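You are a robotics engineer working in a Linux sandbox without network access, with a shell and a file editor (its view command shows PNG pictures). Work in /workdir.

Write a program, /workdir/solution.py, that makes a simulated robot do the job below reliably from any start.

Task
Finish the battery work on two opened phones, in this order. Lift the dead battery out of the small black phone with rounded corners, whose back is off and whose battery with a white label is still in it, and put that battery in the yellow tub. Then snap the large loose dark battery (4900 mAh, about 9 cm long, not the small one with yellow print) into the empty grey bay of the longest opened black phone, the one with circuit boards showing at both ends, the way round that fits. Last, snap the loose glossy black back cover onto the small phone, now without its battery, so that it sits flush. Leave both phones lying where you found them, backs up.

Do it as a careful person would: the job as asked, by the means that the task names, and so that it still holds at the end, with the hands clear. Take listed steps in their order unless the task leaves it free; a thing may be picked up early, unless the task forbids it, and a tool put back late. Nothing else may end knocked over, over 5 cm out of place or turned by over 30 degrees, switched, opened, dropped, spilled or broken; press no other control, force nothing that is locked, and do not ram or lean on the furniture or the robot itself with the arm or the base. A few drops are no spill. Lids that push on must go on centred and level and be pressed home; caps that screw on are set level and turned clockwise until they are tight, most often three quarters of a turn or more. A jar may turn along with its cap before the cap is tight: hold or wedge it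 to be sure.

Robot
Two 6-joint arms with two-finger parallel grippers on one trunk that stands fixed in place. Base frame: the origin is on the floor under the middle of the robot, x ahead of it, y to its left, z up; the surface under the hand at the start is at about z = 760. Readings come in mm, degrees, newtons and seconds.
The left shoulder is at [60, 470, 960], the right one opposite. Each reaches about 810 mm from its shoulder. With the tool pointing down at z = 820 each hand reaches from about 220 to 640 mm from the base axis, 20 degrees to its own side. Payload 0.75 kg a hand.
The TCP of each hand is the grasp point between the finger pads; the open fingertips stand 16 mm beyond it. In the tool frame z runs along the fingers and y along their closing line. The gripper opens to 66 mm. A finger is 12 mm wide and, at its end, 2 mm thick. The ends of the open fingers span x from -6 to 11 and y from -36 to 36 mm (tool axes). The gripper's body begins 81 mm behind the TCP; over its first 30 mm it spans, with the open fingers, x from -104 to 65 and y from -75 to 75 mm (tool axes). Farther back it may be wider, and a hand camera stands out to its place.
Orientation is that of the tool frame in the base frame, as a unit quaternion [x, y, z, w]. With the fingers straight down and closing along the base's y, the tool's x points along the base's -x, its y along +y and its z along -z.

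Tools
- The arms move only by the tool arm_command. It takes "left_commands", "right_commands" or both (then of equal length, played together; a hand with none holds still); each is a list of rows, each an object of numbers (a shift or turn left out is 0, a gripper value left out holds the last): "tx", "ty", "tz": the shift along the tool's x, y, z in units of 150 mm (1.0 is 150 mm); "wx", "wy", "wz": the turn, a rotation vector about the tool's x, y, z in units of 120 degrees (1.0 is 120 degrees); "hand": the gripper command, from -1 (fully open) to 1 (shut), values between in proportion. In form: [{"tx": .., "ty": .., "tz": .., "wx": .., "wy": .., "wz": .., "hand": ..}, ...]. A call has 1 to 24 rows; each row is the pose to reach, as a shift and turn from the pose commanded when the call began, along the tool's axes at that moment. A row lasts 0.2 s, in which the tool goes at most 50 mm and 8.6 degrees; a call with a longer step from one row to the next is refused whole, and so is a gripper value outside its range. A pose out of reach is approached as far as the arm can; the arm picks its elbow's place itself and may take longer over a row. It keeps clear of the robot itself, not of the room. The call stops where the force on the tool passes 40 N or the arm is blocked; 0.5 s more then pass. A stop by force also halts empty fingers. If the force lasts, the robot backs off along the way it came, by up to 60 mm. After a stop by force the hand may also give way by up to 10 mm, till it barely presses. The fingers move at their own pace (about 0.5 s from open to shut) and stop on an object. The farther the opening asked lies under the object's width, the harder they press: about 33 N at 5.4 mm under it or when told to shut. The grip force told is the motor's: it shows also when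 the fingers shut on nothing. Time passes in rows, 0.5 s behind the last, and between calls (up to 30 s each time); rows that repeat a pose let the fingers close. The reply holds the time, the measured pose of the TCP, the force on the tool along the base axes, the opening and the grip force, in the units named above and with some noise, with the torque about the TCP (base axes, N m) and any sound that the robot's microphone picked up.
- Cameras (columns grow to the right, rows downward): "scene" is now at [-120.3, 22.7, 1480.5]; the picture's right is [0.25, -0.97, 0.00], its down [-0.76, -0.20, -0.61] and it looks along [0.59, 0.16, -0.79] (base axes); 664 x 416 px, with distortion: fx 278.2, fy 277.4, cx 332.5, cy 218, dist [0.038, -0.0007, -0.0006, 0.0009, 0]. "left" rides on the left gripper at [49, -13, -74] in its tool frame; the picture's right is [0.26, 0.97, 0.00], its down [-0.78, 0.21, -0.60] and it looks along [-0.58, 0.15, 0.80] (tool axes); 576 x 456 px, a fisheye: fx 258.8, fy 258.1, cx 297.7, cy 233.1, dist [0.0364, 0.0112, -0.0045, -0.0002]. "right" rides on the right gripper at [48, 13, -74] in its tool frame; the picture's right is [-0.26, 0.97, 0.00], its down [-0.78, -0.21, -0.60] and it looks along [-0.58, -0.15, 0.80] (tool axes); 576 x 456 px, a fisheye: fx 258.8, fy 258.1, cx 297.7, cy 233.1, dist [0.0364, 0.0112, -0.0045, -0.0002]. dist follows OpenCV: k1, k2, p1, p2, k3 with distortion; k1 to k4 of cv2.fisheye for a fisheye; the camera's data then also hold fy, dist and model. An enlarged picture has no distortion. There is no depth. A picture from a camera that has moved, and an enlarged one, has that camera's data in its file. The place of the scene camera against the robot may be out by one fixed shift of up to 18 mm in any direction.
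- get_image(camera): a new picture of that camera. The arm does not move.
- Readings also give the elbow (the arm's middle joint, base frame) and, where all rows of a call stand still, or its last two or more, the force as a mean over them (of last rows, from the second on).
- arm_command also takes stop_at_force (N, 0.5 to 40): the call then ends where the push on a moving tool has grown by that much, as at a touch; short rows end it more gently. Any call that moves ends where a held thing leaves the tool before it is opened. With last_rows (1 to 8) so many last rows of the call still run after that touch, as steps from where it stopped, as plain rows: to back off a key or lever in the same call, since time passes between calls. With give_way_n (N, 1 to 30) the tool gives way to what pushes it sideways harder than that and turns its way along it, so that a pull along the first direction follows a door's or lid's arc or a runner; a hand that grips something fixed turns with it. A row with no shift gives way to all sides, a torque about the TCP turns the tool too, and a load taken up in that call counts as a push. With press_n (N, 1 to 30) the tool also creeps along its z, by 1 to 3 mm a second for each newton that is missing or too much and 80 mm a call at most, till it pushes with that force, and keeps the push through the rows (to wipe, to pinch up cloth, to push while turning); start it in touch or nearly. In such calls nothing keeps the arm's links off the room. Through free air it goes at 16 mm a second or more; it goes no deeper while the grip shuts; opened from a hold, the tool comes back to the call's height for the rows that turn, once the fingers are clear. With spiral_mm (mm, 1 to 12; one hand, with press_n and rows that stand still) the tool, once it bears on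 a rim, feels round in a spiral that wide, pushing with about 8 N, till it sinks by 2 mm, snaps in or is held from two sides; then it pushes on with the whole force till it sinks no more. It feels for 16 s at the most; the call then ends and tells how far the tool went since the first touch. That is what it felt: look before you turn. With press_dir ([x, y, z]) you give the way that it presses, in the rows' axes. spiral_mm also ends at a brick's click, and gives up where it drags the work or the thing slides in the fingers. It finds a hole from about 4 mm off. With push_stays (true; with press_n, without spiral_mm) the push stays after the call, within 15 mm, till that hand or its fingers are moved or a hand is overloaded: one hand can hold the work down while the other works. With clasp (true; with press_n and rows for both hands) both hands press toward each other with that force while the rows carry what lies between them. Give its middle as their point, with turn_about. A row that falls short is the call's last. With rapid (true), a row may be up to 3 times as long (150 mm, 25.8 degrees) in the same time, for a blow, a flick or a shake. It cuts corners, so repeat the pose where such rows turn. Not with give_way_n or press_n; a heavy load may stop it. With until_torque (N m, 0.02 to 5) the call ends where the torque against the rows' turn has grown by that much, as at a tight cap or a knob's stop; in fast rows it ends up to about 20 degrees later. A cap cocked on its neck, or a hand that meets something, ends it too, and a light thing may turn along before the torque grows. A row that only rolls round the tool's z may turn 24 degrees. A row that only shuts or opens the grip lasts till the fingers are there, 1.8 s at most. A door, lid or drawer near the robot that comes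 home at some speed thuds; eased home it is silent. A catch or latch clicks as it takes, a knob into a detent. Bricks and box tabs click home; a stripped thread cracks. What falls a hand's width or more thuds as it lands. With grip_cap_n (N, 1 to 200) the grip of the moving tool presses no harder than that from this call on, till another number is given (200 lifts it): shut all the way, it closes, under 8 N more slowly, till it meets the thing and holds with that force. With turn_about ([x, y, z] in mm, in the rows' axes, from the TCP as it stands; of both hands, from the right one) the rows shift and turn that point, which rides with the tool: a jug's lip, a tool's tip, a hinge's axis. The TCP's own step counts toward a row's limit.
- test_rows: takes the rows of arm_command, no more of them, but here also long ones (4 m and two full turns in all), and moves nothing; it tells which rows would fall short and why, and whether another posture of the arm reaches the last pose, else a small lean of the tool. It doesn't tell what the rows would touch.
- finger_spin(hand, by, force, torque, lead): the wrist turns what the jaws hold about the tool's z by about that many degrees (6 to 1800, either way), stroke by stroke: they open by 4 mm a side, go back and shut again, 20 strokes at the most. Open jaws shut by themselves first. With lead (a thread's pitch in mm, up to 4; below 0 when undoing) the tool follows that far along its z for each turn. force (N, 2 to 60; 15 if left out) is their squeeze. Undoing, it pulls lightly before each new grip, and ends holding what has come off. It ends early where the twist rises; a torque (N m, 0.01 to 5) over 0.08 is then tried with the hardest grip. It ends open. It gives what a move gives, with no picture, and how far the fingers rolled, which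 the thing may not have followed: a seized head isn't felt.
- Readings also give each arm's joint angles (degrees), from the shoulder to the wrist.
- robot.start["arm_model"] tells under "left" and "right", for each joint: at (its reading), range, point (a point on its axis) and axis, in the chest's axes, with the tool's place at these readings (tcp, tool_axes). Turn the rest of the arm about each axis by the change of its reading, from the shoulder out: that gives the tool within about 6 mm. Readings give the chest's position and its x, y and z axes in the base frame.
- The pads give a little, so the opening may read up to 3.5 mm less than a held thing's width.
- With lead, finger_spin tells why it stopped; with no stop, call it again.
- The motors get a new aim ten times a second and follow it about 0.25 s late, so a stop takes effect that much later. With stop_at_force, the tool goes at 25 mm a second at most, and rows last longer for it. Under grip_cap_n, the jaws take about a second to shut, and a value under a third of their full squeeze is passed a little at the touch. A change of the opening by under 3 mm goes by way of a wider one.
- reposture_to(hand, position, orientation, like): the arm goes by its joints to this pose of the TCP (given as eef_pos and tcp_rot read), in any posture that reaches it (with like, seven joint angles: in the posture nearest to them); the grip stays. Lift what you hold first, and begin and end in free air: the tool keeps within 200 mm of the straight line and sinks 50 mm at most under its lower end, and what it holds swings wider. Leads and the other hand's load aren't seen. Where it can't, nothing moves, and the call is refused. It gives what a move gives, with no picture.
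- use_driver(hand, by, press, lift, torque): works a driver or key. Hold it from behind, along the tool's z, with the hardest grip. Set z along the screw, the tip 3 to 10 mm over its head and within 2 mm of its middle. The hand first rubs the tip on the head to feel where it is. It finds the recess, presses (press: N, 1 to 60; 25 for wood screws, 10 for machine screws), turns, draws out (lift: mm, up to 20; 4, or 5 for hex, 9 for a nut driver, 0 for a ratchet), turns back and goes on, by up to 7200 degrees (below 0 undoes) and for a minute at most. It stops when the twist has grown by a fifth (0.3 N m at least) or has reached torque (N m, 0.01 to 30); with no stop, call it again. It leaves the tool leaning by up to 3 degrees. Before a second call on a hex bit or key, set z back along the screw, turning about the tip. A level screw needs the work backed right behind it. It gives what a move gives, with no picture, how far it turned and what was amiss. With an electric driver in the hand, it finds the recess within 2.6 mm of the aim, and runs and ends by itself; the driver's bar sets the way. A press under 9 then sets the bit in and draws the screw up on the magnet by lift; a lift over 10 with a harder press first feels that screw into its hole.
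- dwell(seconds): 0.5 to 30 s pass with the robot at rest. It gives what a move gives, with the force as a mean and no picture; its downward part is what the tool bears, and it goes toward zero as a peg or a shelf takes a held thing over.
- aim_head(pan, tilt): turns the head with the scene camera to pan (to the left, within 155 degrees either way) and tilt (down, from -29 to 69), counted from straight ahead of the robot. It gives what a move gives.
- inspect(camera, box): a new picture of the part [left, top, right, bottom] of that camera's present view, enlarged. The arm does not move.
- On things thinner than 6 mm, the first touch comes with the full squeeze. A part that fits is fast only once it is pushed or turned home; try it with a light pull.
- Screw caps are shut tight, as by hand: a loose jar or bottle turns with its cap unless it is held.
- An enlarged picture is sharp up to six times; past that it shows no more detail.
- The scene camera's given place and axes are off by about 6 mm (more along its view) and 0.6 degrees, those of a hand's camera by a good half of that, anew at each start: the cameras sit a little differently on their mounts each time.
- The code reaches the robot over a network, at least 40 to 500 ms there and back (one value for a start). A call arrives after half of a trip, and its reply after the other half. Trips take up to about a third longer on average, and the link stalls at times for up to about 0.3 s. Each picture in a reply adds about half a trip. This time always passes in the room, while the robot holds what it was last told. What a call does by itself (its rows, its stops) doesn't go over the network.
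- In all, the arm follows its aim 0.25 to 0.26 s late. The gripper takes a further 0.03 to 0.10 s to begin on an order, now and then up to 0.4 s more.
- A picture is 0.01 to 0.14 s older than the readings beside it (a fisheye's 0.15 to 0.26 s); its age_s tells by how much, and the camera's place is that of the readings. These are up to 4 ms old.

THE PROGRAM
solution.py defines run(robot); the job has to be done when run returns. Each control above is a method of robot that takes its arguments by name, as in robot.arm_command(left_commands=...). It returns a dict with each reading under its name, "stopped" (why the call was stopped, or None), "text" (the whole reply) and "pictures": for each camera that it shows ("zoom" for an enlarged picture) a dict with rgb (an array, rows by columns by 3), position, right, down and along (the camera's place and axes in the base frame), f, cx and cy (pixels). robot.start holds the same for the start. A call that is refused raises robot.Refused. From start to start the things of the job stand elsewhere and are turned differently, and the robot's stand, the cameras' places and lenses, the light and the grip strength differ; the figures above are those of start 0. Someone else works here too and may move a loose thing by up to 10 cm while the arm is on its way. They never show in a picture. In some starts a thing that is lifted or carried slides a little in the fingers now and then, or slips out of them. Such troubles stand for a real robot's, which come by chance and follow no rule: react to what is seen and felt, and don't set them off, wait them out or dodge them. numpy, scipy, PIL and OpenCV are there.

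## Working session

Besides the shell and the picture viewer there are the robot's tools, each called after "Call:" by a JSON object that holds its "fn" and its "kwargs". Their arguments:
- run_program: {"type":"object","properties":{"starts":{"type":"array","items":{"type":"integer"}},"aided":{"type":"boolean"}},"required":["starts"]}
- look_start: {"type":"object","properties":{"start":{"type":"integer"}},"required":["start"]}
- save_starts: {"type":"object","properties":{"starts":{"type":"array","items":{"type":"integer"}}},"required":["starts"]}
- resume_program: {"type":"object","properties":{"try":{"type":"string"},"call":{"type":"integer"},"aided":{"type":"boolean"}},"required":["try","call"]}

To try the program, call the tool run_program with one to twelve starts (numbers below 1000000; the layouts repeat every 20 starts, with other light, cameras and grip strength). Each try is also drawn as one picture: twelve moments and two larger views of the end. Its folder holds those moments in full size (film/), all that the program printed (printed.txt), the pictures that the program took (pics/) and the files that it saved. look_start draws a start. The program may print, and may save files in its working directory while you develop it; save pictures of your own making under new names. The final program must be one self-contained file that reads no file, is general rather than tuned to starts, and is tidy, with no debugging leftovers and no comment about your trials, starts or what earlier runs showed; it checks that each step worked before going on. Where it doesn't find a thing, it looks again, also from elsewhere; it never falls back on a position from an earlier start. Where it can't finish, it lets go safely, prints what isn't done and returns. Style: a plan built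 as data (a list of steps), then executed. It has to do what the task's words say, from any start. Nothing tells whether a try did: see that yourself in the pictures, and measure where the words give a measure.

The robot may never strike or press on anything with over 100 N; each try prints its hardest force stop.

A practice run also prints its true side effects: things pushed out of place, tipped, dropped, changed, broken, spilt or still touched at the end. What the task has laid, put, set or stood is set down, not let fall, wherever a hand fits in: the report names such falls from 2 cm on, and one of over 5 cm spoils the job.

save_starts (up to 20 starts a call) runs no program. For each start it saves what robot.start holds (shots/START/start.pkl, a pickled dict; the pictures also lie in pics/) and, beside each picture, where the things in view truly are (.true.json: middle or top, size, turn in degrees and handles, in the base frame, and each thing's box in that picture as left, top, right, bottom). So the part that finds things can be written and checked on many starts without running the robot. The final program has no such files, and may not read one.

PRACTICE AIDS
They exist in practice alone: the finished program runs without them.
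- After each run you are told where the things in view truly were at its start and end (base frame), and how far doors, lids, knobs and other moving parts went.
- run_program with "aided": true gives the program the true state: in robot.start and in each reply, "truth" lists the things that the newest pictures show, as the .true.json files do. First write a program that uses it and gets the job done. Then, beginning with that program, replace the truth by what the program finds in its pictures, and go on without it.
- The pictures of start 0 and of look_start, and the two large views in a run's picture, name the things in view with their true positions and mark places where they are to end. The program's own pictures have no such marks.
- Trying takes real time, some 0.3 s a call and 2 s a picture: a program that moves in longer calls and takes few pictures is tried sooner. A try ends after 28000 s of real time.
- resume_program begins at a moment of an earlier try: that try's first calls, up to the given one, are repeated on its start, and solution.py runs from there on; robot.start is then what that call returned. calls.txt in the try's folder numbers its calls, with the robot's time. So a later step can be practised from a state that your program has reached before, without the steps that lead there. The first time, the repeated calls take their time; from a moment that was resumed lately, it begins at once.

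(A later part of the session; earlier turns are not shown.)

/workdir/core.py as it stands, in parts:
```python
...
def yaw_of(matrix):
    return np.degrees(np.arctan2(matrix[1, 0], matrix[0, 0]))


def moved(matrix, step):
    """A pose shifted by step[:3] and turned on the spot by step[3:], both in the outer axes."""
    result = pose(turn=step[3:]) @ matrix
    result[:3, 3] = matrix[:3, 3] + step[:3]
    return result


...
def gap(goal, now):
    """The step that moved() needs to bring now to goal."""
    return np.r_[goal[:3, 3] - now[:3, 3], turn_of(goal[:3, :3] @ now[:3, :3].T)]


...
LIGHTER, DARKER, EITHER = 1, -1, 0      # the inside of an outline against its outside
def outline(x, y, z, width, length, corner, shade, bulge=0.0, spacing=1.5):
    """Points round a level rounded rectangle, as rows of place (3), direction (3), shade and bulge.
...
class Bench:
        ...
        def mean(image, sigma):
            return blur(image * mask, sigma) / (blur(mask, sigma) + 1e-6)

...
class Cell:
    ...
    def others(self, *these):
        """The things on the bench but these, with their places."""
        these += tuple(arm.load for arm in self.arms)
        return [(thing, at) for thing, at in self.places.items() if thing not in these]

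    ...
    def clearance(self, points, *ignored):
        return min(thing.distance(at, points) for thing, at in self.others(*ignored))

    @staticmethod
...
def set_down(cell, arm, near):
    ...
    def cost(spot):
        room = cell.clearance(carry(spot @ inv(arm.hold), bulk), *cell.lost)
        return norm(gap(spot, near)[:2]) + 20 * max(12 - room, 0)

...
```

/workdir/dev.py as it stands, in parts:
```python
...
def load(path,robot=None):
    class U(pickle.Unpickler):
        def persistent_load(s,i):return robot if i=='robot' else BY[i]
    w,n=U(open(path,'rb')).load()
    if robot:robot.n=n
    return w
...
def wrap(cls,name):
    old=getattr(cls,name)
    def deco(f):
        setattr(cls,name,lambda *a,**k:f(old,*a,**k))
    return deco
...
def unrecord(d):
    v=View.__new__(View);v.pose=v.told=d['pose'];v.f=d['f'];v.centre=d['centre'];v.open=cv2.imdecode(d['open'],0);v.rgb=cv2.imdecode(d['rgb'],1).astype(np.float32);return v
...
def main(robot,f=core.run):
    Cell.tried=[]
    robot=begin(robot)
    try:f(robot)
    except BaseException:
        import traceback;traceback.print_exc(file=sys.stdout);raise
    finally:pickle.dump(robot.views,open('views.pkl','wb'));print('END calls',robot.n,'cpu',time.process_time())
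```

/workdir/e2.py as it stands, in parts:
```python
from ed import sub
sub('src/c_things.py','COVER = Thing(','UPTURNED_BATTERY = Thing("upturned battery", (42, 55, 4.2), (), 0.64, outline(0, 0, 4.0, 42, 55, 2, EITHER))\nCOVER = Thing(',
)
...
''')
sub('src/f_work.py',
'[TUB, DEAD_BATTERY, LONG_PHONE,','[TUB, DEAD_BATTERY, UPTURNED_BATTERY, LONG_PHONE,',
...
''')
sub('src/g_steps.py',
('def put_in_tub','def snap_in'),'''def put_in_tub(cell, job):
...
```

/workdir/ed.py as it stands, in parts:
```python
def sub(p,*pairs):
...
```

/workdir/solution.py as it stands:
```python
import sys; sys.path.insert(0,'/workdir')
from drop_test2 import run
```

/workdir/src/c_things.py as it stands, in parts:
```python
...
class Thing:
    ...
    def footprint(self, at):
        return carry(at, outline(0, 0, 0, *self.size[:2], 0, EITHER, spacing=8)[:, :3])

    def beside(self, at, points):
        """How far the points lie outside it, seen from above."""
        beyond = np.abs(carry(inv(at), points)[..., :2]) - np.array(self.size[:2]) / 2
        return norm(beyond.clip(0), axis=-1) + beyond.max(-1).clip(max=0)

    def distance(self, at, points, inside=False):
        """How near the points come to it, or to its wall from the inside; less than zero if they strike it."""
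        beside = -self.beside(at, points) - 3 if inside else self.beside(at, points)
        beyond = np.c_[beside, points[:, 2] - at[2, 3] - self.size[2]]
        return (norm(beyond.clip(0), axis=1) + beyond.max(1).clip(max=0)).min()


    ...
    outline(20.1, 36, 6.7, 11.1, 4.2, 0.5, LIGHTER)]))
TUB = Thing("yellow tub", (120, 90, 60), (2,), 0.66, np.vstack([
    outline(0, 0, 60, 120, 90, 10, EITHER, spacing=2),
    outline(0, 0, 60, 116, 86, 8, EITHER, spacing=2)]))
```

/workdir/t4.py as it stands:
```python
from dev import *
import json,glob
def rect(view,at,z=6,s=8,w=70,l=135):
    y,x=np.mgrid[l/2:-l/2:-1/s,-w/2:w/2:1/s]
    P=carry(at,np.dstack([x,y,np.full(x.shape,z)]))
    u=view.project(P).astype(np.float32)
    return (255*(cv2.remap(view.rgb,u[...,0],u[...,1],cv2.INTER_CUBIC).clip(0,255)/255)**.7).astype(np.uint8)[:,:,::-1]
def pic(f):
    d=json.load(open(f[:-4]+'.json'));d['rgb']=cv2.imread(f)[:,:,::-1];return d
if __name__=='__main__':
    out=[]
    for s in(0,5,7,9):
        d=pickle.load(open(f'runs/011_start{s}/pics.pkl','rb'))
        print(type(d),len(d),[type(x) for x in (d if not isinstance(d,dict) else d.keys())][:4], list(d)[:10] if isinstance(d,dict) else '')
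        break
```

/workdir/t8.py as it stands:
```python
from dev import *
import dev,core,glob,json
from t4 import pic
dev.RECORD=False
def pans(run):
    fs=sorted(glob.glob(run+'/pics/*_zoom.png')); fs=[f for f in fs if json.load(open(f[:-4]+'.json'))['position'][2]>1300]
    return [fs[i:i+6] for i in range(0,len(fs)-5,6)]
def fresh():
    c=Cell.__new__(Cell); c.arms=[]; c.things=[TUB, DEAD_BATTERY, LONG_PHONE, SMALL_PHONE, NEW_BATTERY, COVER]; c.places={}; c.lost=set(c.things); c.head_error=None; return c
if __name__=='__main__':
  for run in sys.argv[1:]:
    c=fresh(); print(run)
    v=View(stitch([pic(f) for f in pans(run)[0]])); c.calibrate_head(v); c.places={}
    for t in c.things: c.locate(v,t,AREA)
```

Call:
{"fn": "run_program", "kwargs": {"starts": [169,174,170,171,172,173,175,176], "aided": true}}

```text
start 169: the program ran to its end; ended at 318 s after 204 calls; force stops 0; side effects: none; picture: runs/053_start169/film.png
truly, at the start (base frame, mm): black smartphone middle [460.0, 100.0, 762.0], turned -90.0 degrees; old phone battery middle [448.0, 100.0, 766.0], turned -90.0 degrees; yellow dead cell tub middle [420.0, -40.0, 790.0], turned -90.0 degrees; opened smartphone middle [430.0, -311.0, 764.0], turned -163.0 degrees; large phone battery middle [310.0, -200.0, 762.0], turned 0.0 degrees; black back cover middle [320.0, 120.0, 763.0], turned 0.0 degrees; white phone frame middle [627.0, -270.0, 764.0], turned -63.0 degrees; steel screw tray middle [575.0, 170.0, 766.0], turned -86.0 degrees; white tablet middle [689.0, -75.0, 773.0], turned -95.0 degrees
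truly, at the end (base frame, mm): old phone battery middle [417.0, -58.0, 764.0], turned -89.0 degrees; yellow dead cell tub middle [420.0, -40.0, 790.0], turned -90.0 degrees; opened smartphone middle [431.0, -310.0, 764.0], turned -163.0 degrees; large phone battery middle [429.0, -299.0, 765.0], turned -162.0 degrees; red socket switch middle [600.0, 353.0, 798.0], turned to -12.0 degrees (shut -12.0, open 12.0); main circuit board middle [640.0, -419.0, 761.0], turned -91.0 degrees; black back cover middle [458.0, 101.0, 767.0], turned -91.0 degrees; white phone frame middle [627.0, -270.0, 764.0], turned -63.0 degrees; steel screw tray middle [575.0, 170.0, 766.0], turned -86.0 degrees
truly, parts that move: red socket switch turns from -12 (shut) to 12 (open) degrees: -12 at the start, -12 to -12 on the way, -12 at the end; silver screwdriver swivel cap turns from 0 (shut) to 360 (open) degrees: -0 at the start, -0 to -0 on the way, -0 at the end; tweezer leg turns from 0 (shut) to 3 (open) degrees: -0 at the start, -0 to -0 on the way, -0 at the end

start 174: the program ran to its end; ended at 278 s after 179 calls; force stops 0; side effects: none; picture: runs/053_start174/film.png
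truly, at the start (base frame, mm): black smartphone middle [460.0, 100.0, 762.0], turned -90.0 degrees; old phone battery middle [448.0, 100.0, 766.0], turned -90.0 degrees; yellow dead cell tub middle [420.0, -40.0, 790.0], turned -90.0 degrees; opened smartphone middle [445.0, -202.0, 764.0], turned 107.0 degrees; black back cover middle [320.0, 120.0, 763.0], turned 0.0 degrees; large phone battery middle [310.0, -200.0, 762.0], turned 0.0 degrees; steel screw tray middle [575.0, 170.0, 766.0], turned -86.0 degrees; red socket switch middle [600.0, 353.0, 798.0], turned to -12.0 degrees (shut -12.0, open 12.0); white tablet middle [689.0, -75.0, 773.0], turned -95.0 degrees
truly, at the end (base frame, mm): black smartphone middle [458.0, 102.0, 762.0], turned -91.0 degrees; old phone battery middle [419.0, -55.0, 764.0], turned -89.0 degrees; yellow dead cell tub middle [420.0, -43.0, 790.0], turned -89.0 degrees; opened smartphone middle [445.0, -202.0, 764.0], turned 107.0 degrees; large phone battery middle [456.0, -201.0, 765.0], turned 107.0 degrees; red socket switch middle [600.0, 353.0, 798.0], turned to -12.0 degrees (shut -12.0, open 12.0); black back cover middle [458.0, 102.0, 767.0], turned -92.0 degrees; main circuit board middle [640.0, -419.0, 761.0], turned -91.0 degrees; white phone frame middle [627.0, -270.0, 764.0], turned -63.0 degrees
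truly, parts that move: red socket switch turns from -12 (shut) to 12 (open) degrees: -12 at the start, -12 to -12 on the way, -12 at the end; tweezer leg turns from 0 (shut) to 3 (open) degrees: -0 at the start, -0 to -0 on the way, -0 at the end

start 170: the program ran to its end; ended at 370 s after 215 calls; force stops 0; side effects: none; picture: runs/053_start170/film.png
truly, at the start (base frame, mm): black smartphone middle [460.0, 150.0, 762.0], turned -90.0 degrees; old phone battery middle [448.0, 150.0, 766.0], turned -90.0 degrees; yellow dead cell tub middle [420.0, 10.0, 790.0], turned -90.0 degrees; opened smartphone middle [446.0, -228.0, 764.0], turned -16.0 degrees; black back cover middle [320.0, 170.0, 763.0], turned 0.0 degrees; large phone battery middle [310.0, -150.0, 762.0], turned 0.0 degrees; steel screw tray middle [575.0, 220.0, 766.0], turned -86.0 degrees; red socket switch middle [600.0, 403.0, 798.0], turned to -12.0 degrees (shut -12.0, open 12.0)
truly, at the end (base frame, mm): old phone battery middle [418.0, 3.0, 764.0], turned -90.0 degrees; yellow dead cell tub middle [420.0, 10.0, 790.0], turned -90.0 degrees; opened smartphone middle [448.0, -228.0, 764.0], turned -16.0 degrees; large phone battery middle [443.0, -238.0, 765.0], turned -15.0 degrees; red socket switch middle [600.0, 403.0, 798.0], turned to -12.0 degrees (shut -12.0, open 12.0); black back cover middle [460.0, 149.0, 767.0], turned -90.0 degrees; steel screw tray middle [575.0, 220.0, 766.0], turned -86.0 degrees; main circuit board middle [641.0, -368.0, 761.0], turned -91.0 degrees
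truly, parts that move: red socket switch turns from -12 (shut) to 12 (open) degrees: -12 at the start, -12 to -12 on the way, -12 at the end; tweezer leg turns from 0 (shut) to 3 (open) degrees: -0 at the start, -0 to -0 on the way, -0 at the end

start 171: the program ran to its end; ended at 279 s after 179 calls; force stops 0; side effects: none; picture: runs/053_start171/film.png
truly, at the start (base frame, mm): black smartphone middle [410.0, 100.0, 762.0], turned -90.0 degrees; old phone battery middle [398.0, 100.0, 766.0], turned -90.0 degrees; yellow dead cell tub middle [370.0, -40.0, 790.0], turned -90.0 degrees; opened smartphone middle [405.0, -259.0, 764.0], turned -38.0 degrees; black back cover middle [270.0, 120.0, 763.0], turned 0.0 degrees; large phone battery middle [260.0, -200.0, 762.0], turned 0.0 degrees; steel screw tray middle [525.0, 170.0, 766.0], turned -86.0 degrees; red socket switch middle [550.0, 353.0, 798.0], turned to -12.0 degrees (shut -12.0, open 12.0); white phone frame middle [577.0, -269.0, 764.0], turned -63.0 degrees; white tablet middle [639.0, -74.0, 773.0], turned -95.0 degrees; black tablet middle [652.0, -84.0, 764.0], turned -93.0 degrees
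truly, at the end (base frame, mm): black smartphone middle [411.0, 101.0, 762.0], turned -91.0 degrees; old phone battery middle [368.0, -53.0, 764.0], turned -89.0 degrees; yellow dead cell tub middle [370.0, -40.0, 790.0], turned -90.0 degrees; opened smartphone middle [405.0, -259.0, 764.0], turned -39.0 degrees; large phone battery middle [397.0, -267.0, 765.0], turned -39.0 degrees; red socket switch middle [550.0, 353.0, 798.0], turned to -12.0 degrees (shut -12.0, open 12.0); main circuit board middle [591.0, -418.0, 761.0], turned -91.0 degrees; white phone frame middle [577.0, -269.0, 764.0], turned -63.0 degrees; black back cover middle [411.0, 101.0, 767.0], turned -91.0 degrees; toothbrush middle [630.0, -450.0, 768.0], turned 86.0 degrees; steel screw tray middle [525.0, 170.0, 766.0], turned -86.0 degrees
truly, parts that move: red socket switch turns from -12 (shut) to 12 (open) degrees: -12 at the start, -12 to -12 on the way, -12 at the end; side power key slides from 0 (shut) to 0 (open) mm: -0 at the start, -0 to -0 on the way, -0 at the end; silver screwdriver swivel cap turns from 0 (shut) to 360 (open) degrees: -0 at the start, -0 to -0 on the way, -0 at the end; tweezer leg turns from 0 (shut) to 3 (open) degrees: -0 at the start, -0 to -0 on the way, -0 at the end

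start 172: the program ran to its end; ended at 365 s after 191 calls; force stops 0; side effects: none; picture: runs/053_start172/film.png
truly, at the start (base frame, mm): black smartphone middle [460.0, 150.0, 762.0], turned -90.0 degrees; old phone battery middle [448.0, 150.0, 766.0], turned -90.0 degrees; yellow dead cell tub middle [420.0, 10.0, 790.0], turned -90.0 degrees; opened smartphone middle [418.0, -202.0, 764.0], turned -176.0 degrees; black back cover middle [320.0, 170.0, 763.0], turned 0.0 degrees; large phone battery middle [310.0, -150.0, 762.0], turned 0.0 degrees; steel screw tray middle [575.0, 220.0, 766.0], turned -86.0 degrees; red socket switch middle [600.0, 403.0, 798.0], turned to -12.0 degrees (shut -12.0, open 12.0)
truly, at the end (base frame, mm): old phone battery middle [416.0, 7.0, 764.0], turned -90.0 degrees; yellow dead cell tub middle [420.0, 10.0, 790.0], turned -90.0 degrees; opened smartphone middle [419.0, -202.0, 764.0], turned -176.0 degrees; large phone battery middle [420.0, -190.0, 765.0], turned -176.0 degrees; red socket switch middle [600.0, 403.0, 798.0], turned to -12.0 degrees (shut -12.0, open 12.0); black back cover middle [458.0, 150.0, 767.0], turned -89.0 degrees; steel screw tray middle [575.0, 220.0, 766.0], turned -86.0 degrees; main circuit board middle [640.0, -369.0, 761.0], turned -91.0 degrees
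truly, parts that move: red socket switch turns from -12 (shut) to 12 (open) degrees: -12 at the start, -12 to -12 on the way, -12 at the end; tweezer leg turns from 0 (shut) to 3 (open) degrees: -0 at the start, -0 to -0 on the way, -0 at the end

start 173: the program ran to its end; ended at 431 s after 270 calls; force stops 0; side effects: none; picture: runs/053_start173/film.png
truly, at the start (base frame, mm): black smartphone middle [410.0, 100.0, 762.0], turned -90.0 degrees; old phone battery middle [398.0, 100.0, 766.0], turned -90.0 degrees; yellow dead cell tub middle [370.0, -40.0, 790.0], turned -90.0 degrees; opened smartphone middle [380.0, -291.0, 764.0], turned -75.0 degrees; black back cover middle [270.0, 120.0, 763.0], turned 0.0 degrees; large phone battery middle [260.0, -200.0, 762.0], turned 0.0 degrees; white phone frame middle [577.0, -270.0, 764.0], turned -63.0 degrees; steel screw tray middle [525.0, 170.0, 766.0], turned -86.0 degrees; main circuit board middle [590.0, -419.0, 761.0], turned -91.0 degrees; toothbrush middle [630.0, -450.0, 768.0], turned 86.0 degrees; white tablet middle [639.0, -75.0, 773.0], turned -95.0 degrees; red socket switch middle [550.0, 353.0, 798.0], turned to -12.0 degrees (shut -12.0, open 12.0); black tablet middle [652.0, -85.0, 764.0], turned -93.0 degrees; charging port board middle [659.0, -467.0, 761.0], turned -112.0 degrees; phone chassis middle [712.0, -390.0, 763.0], turned -91.0 degrees
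truly, at the end (base frame, mm): black smartphone middle [409.0, 100.0, 762.0], turned -91.0 degrees; old phone battery middle [371.0, -50.0, 764.0], turned -90.0 degrees; yellow dead cell tub middle [370.0, -42.0, 790.0], turned -90.0 degrees; opened smartphone middle [382.0, -290.0, 764.0], turned -75.0 degrees; large phone battery middle [370.0, -291.0, 765.0], turned -75.0 degrees; red socket switch middle [550.0, 353.0, 798.0], turned to -12.0 degrees (shut -12.0, open 12.0); main circuit board middle [590.0, -419.0, 761.0], turned -91.0 degrees; white phone frame middle [577.0, -270.0, 764.0], turned -63.0 degrees; toothbrush middle [630.0, -450.0, 768.0], turned 86.0 degrees; steel screw tray middle [525.0, 170.0, 766.0], turned -86.0 degrees; black back cover middle [409.0, 100.0, 767.0], turned -91.0 degrees
truly, parts that move: red socket switch turns from -12 (shut) to 12 (open) degrees: -12 at the start, -12 to -12 on the way, -12 at the end; tweezer leg turns from 0 (shut) to 3 (open) degrees: -0 at the start, -0 to -0 on the way, -0 at the end

start 175: the program ran to its end; ended at 275 s after 163 calls; force stops 0; side effects: none; picture: runs/053_start175/film.png
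truly, at the start (base frame, mm): black smartphone middle [410.0, 100.0, 762.0], turned -90.0 degrees; old phone battery middle [398.0, 100.0, 766.0], turned -90.0 degrees; yellow dead cell tub middle [370.0, -40.0, 790.0], turned -90.0 degrees; opened smartphone middle [391.0, -267.0, 764.0], turned 66.0 degrees; black back cover middle [270.0, 120.0, 763.0], turned 0.0 degrees; steel screw tray middle [525.0, 170.0, 766.0], turned -86.0 degrees; large phone battery middle [260.0, -200.0, 762.0], turned 0.0 degrees; red socket switch middle [550.0, 353.0, 798.0], turned to -12.0 degrees (shut -12.0, open 12.0); white tablet middle [639.0, -75.0, 773.0], turned -95.0 degrees; black tablet middle [652.0, -85.0, 764.0], turned -93.0 degrees
truly, at the end (base frame, mm): black smartphone middle [409.0, 99.0, 762.0], turned -91.0 degrees; old phone battery middle [367.0, -50.0, 764.0], turned -89.0 degrees; yellow dead cell tub middle [370.0, -40.0, 790.0], turned -90.0 degrees; opened smartphone middle [392.0, -268.0, 764.0], turned 66.0 degrees; large phone battery middle [402.0, -275.0, 765.0], turned 66.0 degrees; red socket switch middle [550.0, 353.0, 798.0], turned to -12.0 degrees (shut -12.0, open 12.0); main circuit board middle [590.0, -419.0, 761.0], turned -91.0 degrees; white phone frame middle [577.0, -270.0, 764.0], turned -63.0 degrees; black back cover middle [409.0, 99.0, 767.0], turned -91.0 degrees; steel screw tray middle [525.0, 170.0, 766.0], turned -86.0 degrees; toothbrush middle [630.0, -450.0, 768.0], turned 86.0 degrees
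truly, parts that move: red socket switch turns from -12 (shut) to 12 (open) degrees: -12 at the start, -12 to -12 on the way, -12 at the end; silver screwdriver swivel cap turns from 0 (shut) to 360 (open) degrees: -0 at the start, -0 to -0 on the way, -0 at the end; tweezer leg turns from 0 (shut) to 3 (open) degrees: -0 at the start, -0 to -0 on the way, -0 at the end

start 176: the program ran to its end; ended at 325 s after 177 calls; force stops 0; side effects: none; picture: runs/053_start176/film.png
truly, at the start (base frame, mm): black smartphone middle [410.0, 100.0, 762.0], turned -90.0 degrees; old phone battery middle [398.0, 100.0, 766.0], turned -90.0 degrees; yellow dead cell tub middle [370.0, -40.0, 790.0], turned -90.0 degrees; opened smartphone middle [412.0, -230.0, 764.0], turned 155.0 degrees; black back cover middle [270.0, 120.0, 763.0], turned 0.0 degrees; steel screw tray middle [525.0, 170.0, 766.0], turned -86.0 degrees; large phone battery middle [260.0, -200.0, 762.0], turned 0.0 degrees; red socket switch middle [550.0, 353.0, 798.0], turned to -12.0 degrees (shut -12.0, open 12.0); white tablet middle [639.0, -75.0, 773.0], turned -95.0 degrees
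truly, at the end (base frame, mm): black smartphone middle [410.0, 101.0, 762.0], turned -90.0 degrees; old phone battery middle [373.0, -48.0, 764.0], turned -90.0 degrees; yellow dead cell tub middle [370.0, -41.0, 790.0], turned -90.0 degrees; opened smartphone middle [413.0, -225.0, 764.0], turned 155.0 degrees; large phone battery middle [420.0, -216.0, 765.0], turned 155.0 degrees; red socket switch middle [550.0, 353.0, 798.0], turned to -12.0 degrees (shut -12.0, open 12.0); main circuit board middle [590.0, -419.0, 761.0], turned -91.0 degrees; white phone frame middle [577.0, -270.0, 764.0], turned -63.0 degrees; toothbrush middle [630.0, -450.0, 768.0], turned 86.0 degrees; black back cover middle [410.0, 101.0, 767.0], turned -90.0 degrees; steel screw tray middle [525.0, 170.0, 766.0], turned -86.0 degrees
truly, parts that move: red socket switch turns from -12 (shut) to 12 (open) degrees: -12 at the start, -12 to -12 on the way, -12 at the end; tweezer leg turns from 0 (shut) to 3 (open) degrees: -0 at the start, -0 to -0 on the way, -0 at the end
```

```bash
cd /workdir && sed -i 's/t\[:900\]/t[:2500]/' rep.py; python rep.py 053 | sed 's/NF S \(upturned\|dead\) [^|]*| //g; s/| END.*//; s/Trouble: test drop/TD/g' | cut -c1-1100
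```

```text
053_start169 DONE | 26'pop' | DONE | TD | NF S large 0.55/1.0 | grasp right [ 0. 26.4 0. 0. 0. 90. ] | MOVED H large [-8.6, 9.3, 6.0, -17.5] 1.0 | TD | MOVED S large [-4.1, 7.8, 5.1, -10.1] 0.95 | 146'snap' | DONE | TD | NF S small 0.48/1.0 | grasp left [ 0. 0. 2.5 0. 0. 90. ] | 198'snap' | DONE 
053_start170 DONE | 26'pop' | DONE | SLIP62 | MOVED S large [-73.1, 21.9, -0.0, 11.3] 1.0 | TD | MOVED S large [-0.6, 0.4, 7.6, 1.1] 0.94 | MOVED H large [5.5, 0.6, -2.6, -0.6] 0.95 | 125'snap' | DONE | TD | NF S back 0.7/0.86 | grasp left [ 0. 0. 2.5 0. 0. 90. ] | MOVED H back [-30.4, -4.1, 2.5, 11.7] 0.88 | grasp left [ 0. 0. 2.5 0. 0. 90. ] | TD | NF S small 0.43/1.0 | MOVED S back [0.2, 1.3, 5.2, -0.1] 0.91 | grasp left [ 0. 0. 2.5 0. 0. 90. ] | 209'snap' | DONE 
053_start171 DONE | 28'pop' | DONE | TD | MOVED S large [-0.7, -1.5, 5.9, 0.7] 1.0 | TD | MOVED S large [-3.5, 1.5, 7.6, 0.5] 0.97 | 116'snap' | DONE | TD | NF S small 0.43/1.0 | grasp left [ 0. 0. 2.5 0. 0. 90. ] | 173'snap' | DONE 
053_start172 DONE | 23'pop' | DONE | TD | MOVED S large [-6.7, 2.6, 3.9, -15.4] 1.0 | TD | MOVED S large [-4.5, -0.8, 4.0, -4.8] 0.94 | 129'snap' | DONE | TD | NF S small 0.49/1.0 | grasp left [ 0. 0. 2.5 0. 0. 90. ] | 185'snap' | DONE 
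053_start173 DONE | 24'pop' | DONE | TD | MOVED S large [-2.3, 1.1, 7.6, 0.4] 1.0 | Trouble: the large battery has moved | TD | MOVED S large [-15.2, 12.8, 4.7, 0.4] 1.0 | 152'snap' | DONE | TD | MOVED S back [-37.8, -11.1, -0.0, 20.3] 0.86 | grasp left [ 0. 36.6 2.5 0. 0. 90. ] | grasp left [ 0. 36.6 2.5 0. 0. 90. ] | low H back 0.62 | low H back 0.66 | lowhold back0.63 | TD | MOVED S back [-10.2, -2.6, -0.0, 6.8] 0.87 | grasp left [ 0. 36.6 0. 0. 0. 90. ] | grasp left [ 0. 36.6 0. 0. 0. 90. ] | TD | NF S small 0.47/1.0 | grasp left [ 0. 0. 2.5 0. 0. 90. ] | 264'snap' | DONE 
053_start174 DONE | 26'pop' | DONE | TD | MOVED S large [-16.8, -6.5, 5.5, -17.9] 1.0 | TD | 115'snap' | DONE | TD | NF S small 0.44/1.0 | grasp left [ 0. 0. 2.5 0. 0. 90. ] | 173'snap' | DONE 
053_start175 DONE | 24'pop' | DONE | TD | 99'snap' | DONE | TD | NF S small 0.46/1.0 | grasp left [ 0. 0. 2.5 0. 0. 90. ] | 157'snap' | DONE 
053_start176 DONE | 24'pop' | DONE | TD | NF S large 0.55/1.0 | MOVED H large [-15.8, 7.9, 6.3, -8.2] 1.0 | TD | MOVED S large [-1.7, 0.2, 5.5, -0.2] 0.88 | 114'snap' | DONE | TD | NF S small 0.51/1.0 | MOVED S back [-3.0, 2.4, 5.2, -0.1] 0.9 | 171'snap' | DONE 
```

```bash
cd /workdir && cat > t14.py <<'E'
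from t8 import *
import pickle
V=[]
for r in sorted(glob.glob('runs/05[01]_*')):
    V+=[d for d in pickle.load(open(r+'/views.pkl','rb')) if d['thing']=='yellow tub' and abs(abs(yaw_of(d['at']))-90)<5][-1:]
print(len(V));W=[(dev.unrecord(d),d['at']) for d in V]
def sc(E):return np.array([fit(v,E,at)[1] for v,at in W])
for r in(8,10,11,12,13,14):
    print(r,[sc(np.vstack([outline(0,0,60,120,90,r,EITHER,spacing=2),outline(0,0,60,116,86,r-2,s,spacing=2)])).mean().round(3) for s in(EITHER,DARKER)])
E
python t14.py
```

```text
24
8 [np.float64(0.881), np.float64(0.89)]
10 [np.float64(0.885), np.float64(0.893)]
11 [np.float64(0.898), np.float64(0.902)]
12 [np.float64(0.974), np.float64(0.978)]
13 [np.float64(0.94), np.float64(0.944)]
14 [np.float64(0.894), np.float64(0.901)]
```

```bash
cd /workdir && python - <<'E'
from ed import sub
sub('src/c_things.py','(120, 90, 60), (2,), 0.66,','(120, 90, 60), (2,), 0.72,','120, 90, 10, EITHER','120, 90, 12, EITHER','116, 86, 8, EITHER','116, 86, 10, DARKER',
'def distance(self, at, points, inside=False):','def distance(self, at, points, margin=0, inside=False):',
'else self.beside(at, points)\n','else self.beside(at, points) - margin\n')
sub('src/f_work.py','''        return min(thing.distance(at, points) for thing, at in self.others(*ignored))
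''','''        """How near the points come to the things. One that is lost may be anywhere near its last place."""
        return min(thing.distance(at, points, 100 * (thing in self.lost)) for thing, at in self.others(*ignored))
''')
sub('src/g_steps.py','bulk), *cell.lost)','bulk))')
E
sh build.sh; cat > move_test.py <<'E'
"""Practice only: makes the program believe that a base lies elsewhere, as if it had been moved."""
import dev, core, numpy as np
from core import *
rng=None;DONE=set()
def fake(cell,thing):
    if thing in DONE:return
    DONE.add(thing)
    for _ in range(200):
        a,r=rng.uniform(0,2*np.pi),rng.uniform(50,100)
        at=moved(cell.places[thing],np.array([r*np.cos(a),r*np.sin(a),0,0,0,rng.uniform(-4,4)]))
        if at[0,3]<500 and at[0,3]>240 and cell.clearance(thing.footprint(at),thing)>5:break
    print('Trouble: FAKE',thing.name,gap(cell.places[thing],at)[:2].round());cell.places[thing]=at
@dev.wrap(core,'lay_on_seat')
def _(old,cell,arm,job):
    fake(cell,job.base);return old(cell,arm,job)
@dev.wrap(core,'lay_in_tub')
def _(old,cell,arm):
    fake(cell,TUB);return old(cell,arm)
@dev.wrap(core,'pick')
def _(old,cell,job):
    if job.base is not TUB:fake(cell,job.part)
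    return old(cell,job)
def run(robot):
    global rng
    rng=np.random.default_rng(int(abs(sum(robot.start['left_eef_pos']))*10))
    dev.main(robot)
E
sed -i 's/drop_test2 /move_test /' solution.py
```

```text
(no output)
```

Call:
{"fn": "run_program", "kwargs": {"starts": [180,181,182,184,186,187,188,199], "aided": true}}

```text
start 180: the program ran to its end; ended at 479 s after 240 calls; force stops 0; side effects: none; picture: runs/054_start180/film.png
truly, at the start (base frame, mm): black smartphone middle [460.0, 150.0, 762.0], turned -90.0 degrees; old phone battery middle [448.0, 150.0, 766.0], turned -90.0 degrees; yellow dead cell tub middle [420.0, 10.0, 790.0], turned -90.0 degrees; opened smartphone middle [461.0, -190.0, 764.0], turned -157.0 degrees; large phone battery middle [310.0, -150.0, 762.0], turned 0.0 degrees; black back cover middle [320.0, 170.0, 763.0], turned 0.0 degrees; steel screw tray middle [575.0, 220.0, 766.0], turned -86.0 degrees; white phone frame middle [627.0, -220.0, 764.0], turned -63.0 degrees; white tablet middle [689.0, -25.0, 773.0], turned -95.0 degrees
truly, at the end (base frame, mm): black smartphone middle [460.0, 151.0, 762.0], turned -91.0 degrees; old phone battery middle [422.0, 6.0, 764.0], turned -91.0 degrees; yellow dead cell tub middle [420.0, 10.0, 790.0], turned -90.0 degrees; opened smartphone middle [462.0, -190.0, 764.0], turned -157.0 degrees; red socket switch middle [600.0, 403.0, 798.0], turned to -12.0 degrees (shut -12.0, open 12.0); large phone battery middle [459.0, -179.0, 765.0], turned -157.0 degrees; black back cover middle [460.0, 151.0, 767.0], turned -91.0 degrees; steel screw tray middle [575.0, 220.0, 766.0], turned -86.0 degrees; main circuit board middle [640.0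, -369.0, 761.0], turned -91.0 degrees
truly, parts that move: red socket switch turns from -12 (shut) to 12 (open) degrees: -12 at the start, -12 to -12 on the way, -12 at the end; purple screwdriver swivel cap turns from 0 (shut) to 360 (open) degrees: 0.1 at the start, 0.1 to 0.1 on the way, 0.1 at the end; silver screwdriver swivel cap turns from 0 (shut) to 360 (open) degrees: -0 at the start, -0 to -0 on the way, -0 at the end; tweezer leg turns from 0 (shut) to 3 (open) degrees: -0 at the start, -0 to -0 on the way, -0 at the end

start 181: the program ran to its end; ended at 253 s after 168 calls; force stops 0; side effects: none; picture: runs/054_start181/film.png
truly, at the start (base frame, mm): black smartphone middle [410.0, 100.0, 762.0], turned -90.0 degrees; old phone battery middle [398.0, 100.0, 766.0], turned -90.0 degrees; yellow dead cell tub middle [370.0, -40.0, 790.0], turned -90.0 degrees; opened smartphone middle [387.0, -238.0, 764.0], turned 114.0 degrees; large phone battery middle [260.0, -200.0, 762.0], turned 0.0 degrees; black back cover middle [270.0, 120.0, 763.0], turned 0.0 degrees; white phone frame middle [577.0, -270.0, 764.0], turned -63.0 degrees; steel screw tray middle [525.0, 170.0, 766.0], turned -86.0 degrees; white tablet middle [639.0, -75.0, 773.0], turned -95.0 degrees; black tablet middle [652.0, -85.0, 764.0], turned -93.0 degrees
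truly, at the end (base frame, mm): black smartphone middle [412.0, 98.0, 762.0], turned -90.0 degrees; old phone battery middle [370.0, -56.0, 764.0], turned -89.0 degrees; yellow dead cell tub middle [370.0, -43.0, 790.0], turned -90.0 degrees; opened smartphone middle [386.0, -239.0, 764.0], turned 114.0 degrees; large phone battery middle [397.0, -236.0, 765.0], turned 114.0 degrees; red socket switch middle [550.0, 353.0, 798.0], turned to -12.0 degrees (shut -12.0, open 12.0); main circuit board middle [590.0, -419.0, 761.0], turned -91.0 degrees; white phone frame middle [577.0, -270.0, 764.0], turned -63.0 degrees; black back cover middle [412.0, 98.0, 767.0], turned -90.0 degrees; steel screw tray middle [525.0, 170.0, 766.0], turned -86.0 degrees; toothbrush middle [630.0, -450.0, 768.0], turned 86.0 degrees
truly, parts that move: red socket switch turns from -12 (shut) to 12 (open) degrees: -12 at the start, -12 to -12 on the way, -12 at the end; tweezer leg turns from 0 (shut) to 3 (open) degrees: -0 at the start, -0 to -0 on the way, -0 at the end

start 182: the program ran to its end; ended at 422 s after 221 calls; force stops 0; side effects: none; picture: runs/054_start182/film.png
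truly, at the start (base frame, mm): black smartphone middle [410.0, 150.0, 762.0], turned -90.0 degrees; old phone battery middle [398.0, 150.0, 766.0], turned -90.0 degrees; yellow dead cell tub middle [370.0, 10.0, 790.0], turned -90.0 degrees; opened smartphone middle [378.0, -164.0, 764.0], turned 36.0 degrees; large phone battery middle [260.0, -150.0, 762.0], turned 0.0 degrees; black back cover middle [270.0, 170.0, 763.0], turned 0.0 degrees; steel screw tray middle [525.0, 220.0, 766.0], turned -86.0 degrees; white phone frame middle [577.0, -219.0, 764.0], turned -63.0 degrees; red socket switch middle [550.0, 403.0, 798.0], turned to -12.0 degrees (shut -12.0, open 12.0); white tablet middle [639.0, -24.0, 773.0], turned -95.0 degrees; black tablet middle [652.0, -34.0, 764.0], turned -93.0 degrees
truly, at the end (base frame, mm): black smartphone middle [409.0, 149.0, 762.0], turned -90.0 degrees; old phone battery middle [367.0, 10.0, 764.0], turned -90.0 degrees; yellow dead cell tub middle [370.0, 9.0, 790.0], turned -90.0 degrees; opened smartphone middle [376.0, -166.0, 764.0], turned 36.0 degrees; red socket switch middle [550.0, 403.0, 798.0], turned to -12.0 degrees (shut -12.0, open 12.0); large phone battery middle [381.0, -176.0, 765.0], turned 36.0 degrees; black back cover middle [409.0, 149.0, 767.0], turned -91.0 degrees; steel screw tray middle [525.0, 220.0, 766.0], turned -86.0 degrees; main circuit board middle [591.0, -368.0, 761.0], turned -91.0 degrees; toothbrush middle [630.0, -400.0, 768.0], turned 86.0 degrees; white phone frame middle [577.0, -219.0, 764.0], turned -63.0 degrees; small charging plug middle [627.0, -534.0, 763.0], turned 123.0 degrees; charging port board middle [659.0, -417.0, 761.0], turned -112.0 degrees
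truly, parts that move: red socket switch turns from -12 (shut) to 12 (open) degrees: -12 at the start, -12 to -12 on the way, -12 at the end; side power key slides from 0 (shut) to 0 (open) mm: -0 at the start, -0 to -0 on the way, -0 at the end; tweezer leg turns from 0 (shut) to 3 (open) degrees: -0 at the start, -0 to -0 on the way, -0 at the end

start 184: the program ran to its end; ended at 375 s after 212 calls; force stops 0; side effects: none; picture: runs/054_start184/film.png
truly, at the start (base frame, mm): black smartphone middle [410.0, 150.0, 762.0], turned -90.0 degrees; old phone battery middle [398.0, 150.0, 766.0], turned -90.0 degrees; yellow dead cell tub middle [370.0, 10.0, 790.0], turned -90.0 degrees; opened smartphone middle [392.0, -221.0, 764.0], turned -51.0 degrees; large phone battery middle [260.0, -150.0, 762.0], turned 0.0 degrees; black back cover middle [270.0, 170.0, 763.0], turned 0.0 degrees; steel screw tray middle [525.0, 220.0, 766.0], turned -86.0 degrees; white phone frame middle [577.0, -220.0, 764.0], turned -63.0 degrees; white tablet middle [639.0, -25.0, 773.0], turned -95.0 degrees; black tablet middle [652.0, -35.0, 764.0], turned -93.0 degrees; red socket switch middle [550.0, 403.0, 798.0], turned to -12.0 degrees (shut -12.0, open 12.0)
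truly, at the end (base frame, mm): black smartphone middle [410.0, 151.0, 762.0], turned -90.0 degrees; old phone battery middle [414.0, -37.0, 764.0], turned -88.0 degrees; yellow dead cell tub middle [417.0, -25.0, 790.0], turned -88.0 degrees; opened smartphone middle [392.0, -221.0, 764.0], turned -51.0 degrees; large phone battery middle [382.0, -226.0, 765.0], turned -51.0 degrees; red socket switch middle [550.0, 403.0, 798.0], turned to -12.0 degrees (shut -12.0, open 12.0); black back cover middle [410.0, 151.0, 767.0], turned -90.0 degrees; steel screw tray middle [525.0, 220.0, 766.0], turned -86.0 degrees; main circuit board middle [590.0, -369.0, 761.0], turned -91.0 degrees; toothbrush middle [630.0, -400.0, 768.0], turned 86.0 degrees; white phone frame middle [577.0, -220.0, 764.0], turned -63.0 degrees; small charging plug middle [627.0, -534.0, 763.0], turned 123.0 degrees; charging port board middle [659.0, -417.0, 761.0], turned -112.0 degrees
truly, parts that move: red socket switch turns from -12 (shut) to 12 (open) degrees: -12 at the start, -12 to -12 on the way, -12 at the end; side power key slides from 0 (shut) to 0 (open) mm: -0 at the start, -0 to -0 on the way, -0 at the end; tweezer leg turns from 0 (shut) to 3 (open) degrees: -0 at the start, -0 to -0 on the way, -0 at the end

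start 186: the program ran to its end; ended at 404 s after 240 calls; force stops 0; side effects: none; picture: runs/054_start186/film.png
truly, at the start (base frame, mm): black smartphone middle [460.0, 150.0, 762.0], turned -90.0 degrees; old phone battery middle [448.0, 150.0, 766.0], turned -90.0 degrees; yellow dead cell tub middle [420.0, 10.0, 790.0], turned -90.0 degrees; opened smartphone middle [439.0, -262.0, 764.0], turned -124.0 degrees; large phone battery middle [310.0, -150.0, 762.0], turned 0.0 degrees; black back cover middle [320.0, 170.0, 763.0], turned 0.0 degrees; white phone frame middle [627.0, -219.0, 764.0], turned -63.0 degrees; steel screw tray middle [575.0, 220.0, 766.0], turned -86.0 degrees; white tablet middle [689.0, -24.0, 773.0], turned -95.0 degrees; black tablet middle [702.0, -34.0, 764.0], turned -93.0 degrees
truly, at the end (base frame, mm): black smartphone middle [458.0, 152.0, 762.0], turned -90.0 degrees; old phone battery middle [425.0, 7.0, 764.0], turned -90.0 degrees; yellow dead cell tub middle [420.0, 13.0, 790.0], turned -90.0 degrees; opened smartphone middle [440.0, -262.0, 764.0], turned -124.0 degrees; large phone battery middle [432.0, -254.0, 765.0], turned -124.0 degrees; red socket switch middle [600.0, 403.0, 798.0], turned to -12.0 degrees (shut -12.0, open 12.0); black back cover middle [458.0, 152.0, 767.0], turned -90.0 degrees; steel screw tray middle [575.0, 220.0, 766.0], turned -86.0 degrees; main circuit board middle [641.0, -368.0, 761.0], turned -91.0 degrees
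truly, parts that move: red socket switch turns from -12 (shut) to 12 (open) degrees: -12 at the start, -12 to -12 on the way, -12 at the end; tweezer leg turns from 0 (shut) to 3 (open) degrees: -0 at the start, -0 to -0 on the way, -0 at the end; silver screwdriver swivel cap turns from 0 (shut) to 360 (open) degrees: -0 at the start, -0 to -0 on the way, -0 at the end

start 187: the program ran to its end; ended at 419 s after 229 calls; force stops 0; side effects: none; picture: runs/054_start187/film.png
truly, at the start (base frame, mm): black smartphone middle [410.0, 100.0, 762.0], turned -90.0 degrees; old phone battery middle [398.0, 100.0, 766.0], turned -90.0 degrees; yellow dead cell tub middle [370.0, -40.0, 790.0], turned -90.0 degrees; opened smartphone middle [348.0, -303.0, 764.0], turned 13.0 degrees; black back cover middle [270.0, 120.0, 763.0], turned 0.0 degrees; large phone battery middle [260.0, -200.0, 762.0], turned 0.0 degrees; steel screw tray middle [525.0, 170.0, 766.0], turned -86.0 degrees; red socket switch middle [550.0, 353.0, 798.0], turned to -12.0 degrees (shut -12.0, open 12.0); white phone frame middle [577.0, -270.0, 764.0], turned -63.0 degrees
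truly, at the end (base frame, mm): black smartphone middle [412.0, 100.0, 762.0], turned -90.0 degrees; old phone battery middle [370.0, -47.0, 764.0], turned -90.0 degrees; yellow dead cell tub middle [370.0, -40.0, 790.0], turned -90.0 degrees; opened smartphone middle [348.0, -303.0, 764.0], turned 13.0 degrees; large phone battery middle [349.0, -314.0, 765.0], turned 13.0 degrees; red socket switch middle [550.0, 353.0, 798.0], turned to -12.0 degrees (shut -12.0, open 12.0); main circuit board middle [590.0, -419.0, 761.0], turned -91.0 degrees; white phone frame middle [577.0, -270.0, 764.0], turned -63.0 degrees; toothbrush middle [630.0, -450.0, 768.0], turned 86.0 degrees; steel screw tray middle [525.0, 170.0, 766.0], turned -86.0 degrees; black back cover middle [412.0, 100.0, 767.0], turned -90.0 degrees; charging port board middle [659.0, -467.0, 761.0], turned -112.0 degrees
truly, parts that move: red socket switch turns from -12 (shut) to 12 (open) degrees: -12 at the start, -12 to -12 on the way, -12 at the end; side power key slides from 0 (shut) to 0 (open) mm: -0 at the start, -0 to -0 on the way, -0 at the end; tweezer leg turns from 0 (shut) to 3 (open) degrees: -0 at the start, -0 to -0 on the way, -0 at the end

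start 188: the program ran to its end; ended at 500 s after 270 calls; force stops 0; side effects: none; picture: runs/054_start188/film.png
truly, at the start (base frame, mm): black smartphone middle [410.0, 100.0, 762.0], turned -90.0 degrees; old phone battery middle [398.0, 100.0, 766.0], turned -90.0 degrees; yellow dead cell tub middle [370.0, -40.0, 790.0], turned -90.0 degrees; opened smartphone middle [343.0, -314.0, 764.0], turned -67.0 degrees; black back cover middle [270.0, 120.0, 763.0], turned 0.0 degrees; steel screw tray middle [525.0, 170.0, 766.0], turned -86.0 degrees; large phone battery middle [260.0, -200.0, 762.0], turned 0.0 degrees; red socket switch middle [550.0, 353.0, 798.0], turned to -12.0 degrees (shut -12.0, open 12.0); white tablet middle [639.0, -74.0, 773.0], turned -95.0 degrees
truly, at the end (base frame, mm): black smartphone middle [408.0, 102.0, 762.0], turned -90.0 degrees; old phone battery middle [406.0, -149.0, 764.0], turned 89.0 degrees; yellow dead cell tub middle [393.0, -123.0, 790.0], turned -94.0 degrees; opened smartphone middle [343.0, -314.0, 764.0], turned -67.0 degrees; large phone battery middle [332.0, -317.0, 765.0], turned -67.0 degrees; red socket switch middle [550.0, 353.0, 798.0], turned to -12.0 degrees (shut -12.0, open 12.0); main circuit board middle [591.0, -418.0, 761.0], turned -91.0 degrees; white phone frame middle [577.0, -269.0, 764.0], turned -63.0 degrees; toothbrush middle [630.0, -450.0, 768.0], turned 86.0 degrees; black back cover middle [408.0, 102.0, 767.0], turned -91.0 degrees; steel screw tray middle [525.0, 170.0, 766.0], turned -86.0 degrees; charging port board middle [659.0, -467.0, 761.0], turned -112.0 degrees; small charging plug middle [627.0, -584.0, 763.0], turned 123.0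 degrees; silver screwdriver middle [647.0, -544.0, 765.0], turned -63.0 degrees
truly, parts that move: red socket switch turns from -12 (shut) to 12 (open) degrees: -12 at the start, -12 to -12 on the way, -12 at the end; tweezer leg turns from 0 (shut) to 3 (open) degrees: -0 at the start, -0 to -0 on the way, -0 at the end

start 199: the program ran to its end; ended at 433 s after 233 calls; force stops 0; side effects: none; picture: runs/054_start199/film.png
truly, at the start (base frame, mm): black smartphone middle [460.0, 100.0, 762.0], turned -90.0 degrees; old phone battery middle [448.0, 100.0, 766.0], turned -90.0 degrees; yellow dead cell tub middle [420.0, -40.0, 790.0], turned -90.0 degrees; opened smartphone middle [463.0, -265.0, 764.0], turned -176.0 degrees; black back cover middle [320.0, 120.0, 763.0], turned 0.0 degrees; large phone battery middle [310.0, -200.0, 762.0], turned 0.0 degrees; steel screw tray middle [575.0, 170.0, 766.0], turned -86.0 degrees; red socket switch middle [600.0, 353.0, 798.0], turned to -12.0 degrees (shut -12.0, open 12.0)
truly, at the end (base frame, mm): black smartphone middle [458.0, 101.0, 762.0], turned -90.0 degrees; old phone battery middle [420.0, -54.0, 764.0], turned -89.0 degrees; yellow dead cell tub middle [420.0, -40.0, 790.0], turned -90.0 degrees; opened smartphone middle [463.0, -265.0, 764.0], turned -175.0 degrees; large phone battery middle [464.0, -254.0, 765.0], turned -176.0 degrees; red socket switch middle [600.0, 353.0, 798.0], turned to -12.0 degrees (shut -12.0, open 12.0); black back cover middle [458.0, 101.0, 767.0], turned -91.0 degrees; main circuit board middle [640.0, -419.0, 761.0], turned -91.0 degrees; white phone frame middle [627.0, -270.0, 764.0], turned -63.0 degrees
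truly, parts that move: red socket switch turns from -12 (shut) to 12 (open) degrees: -12 at the start, -12 to -12 on the way, -12 at the end; tweezer leg turns from 0 (shut) to 3 (open) degrees: -0 at the start, -0 to -0 on the way, -0 at the end
```

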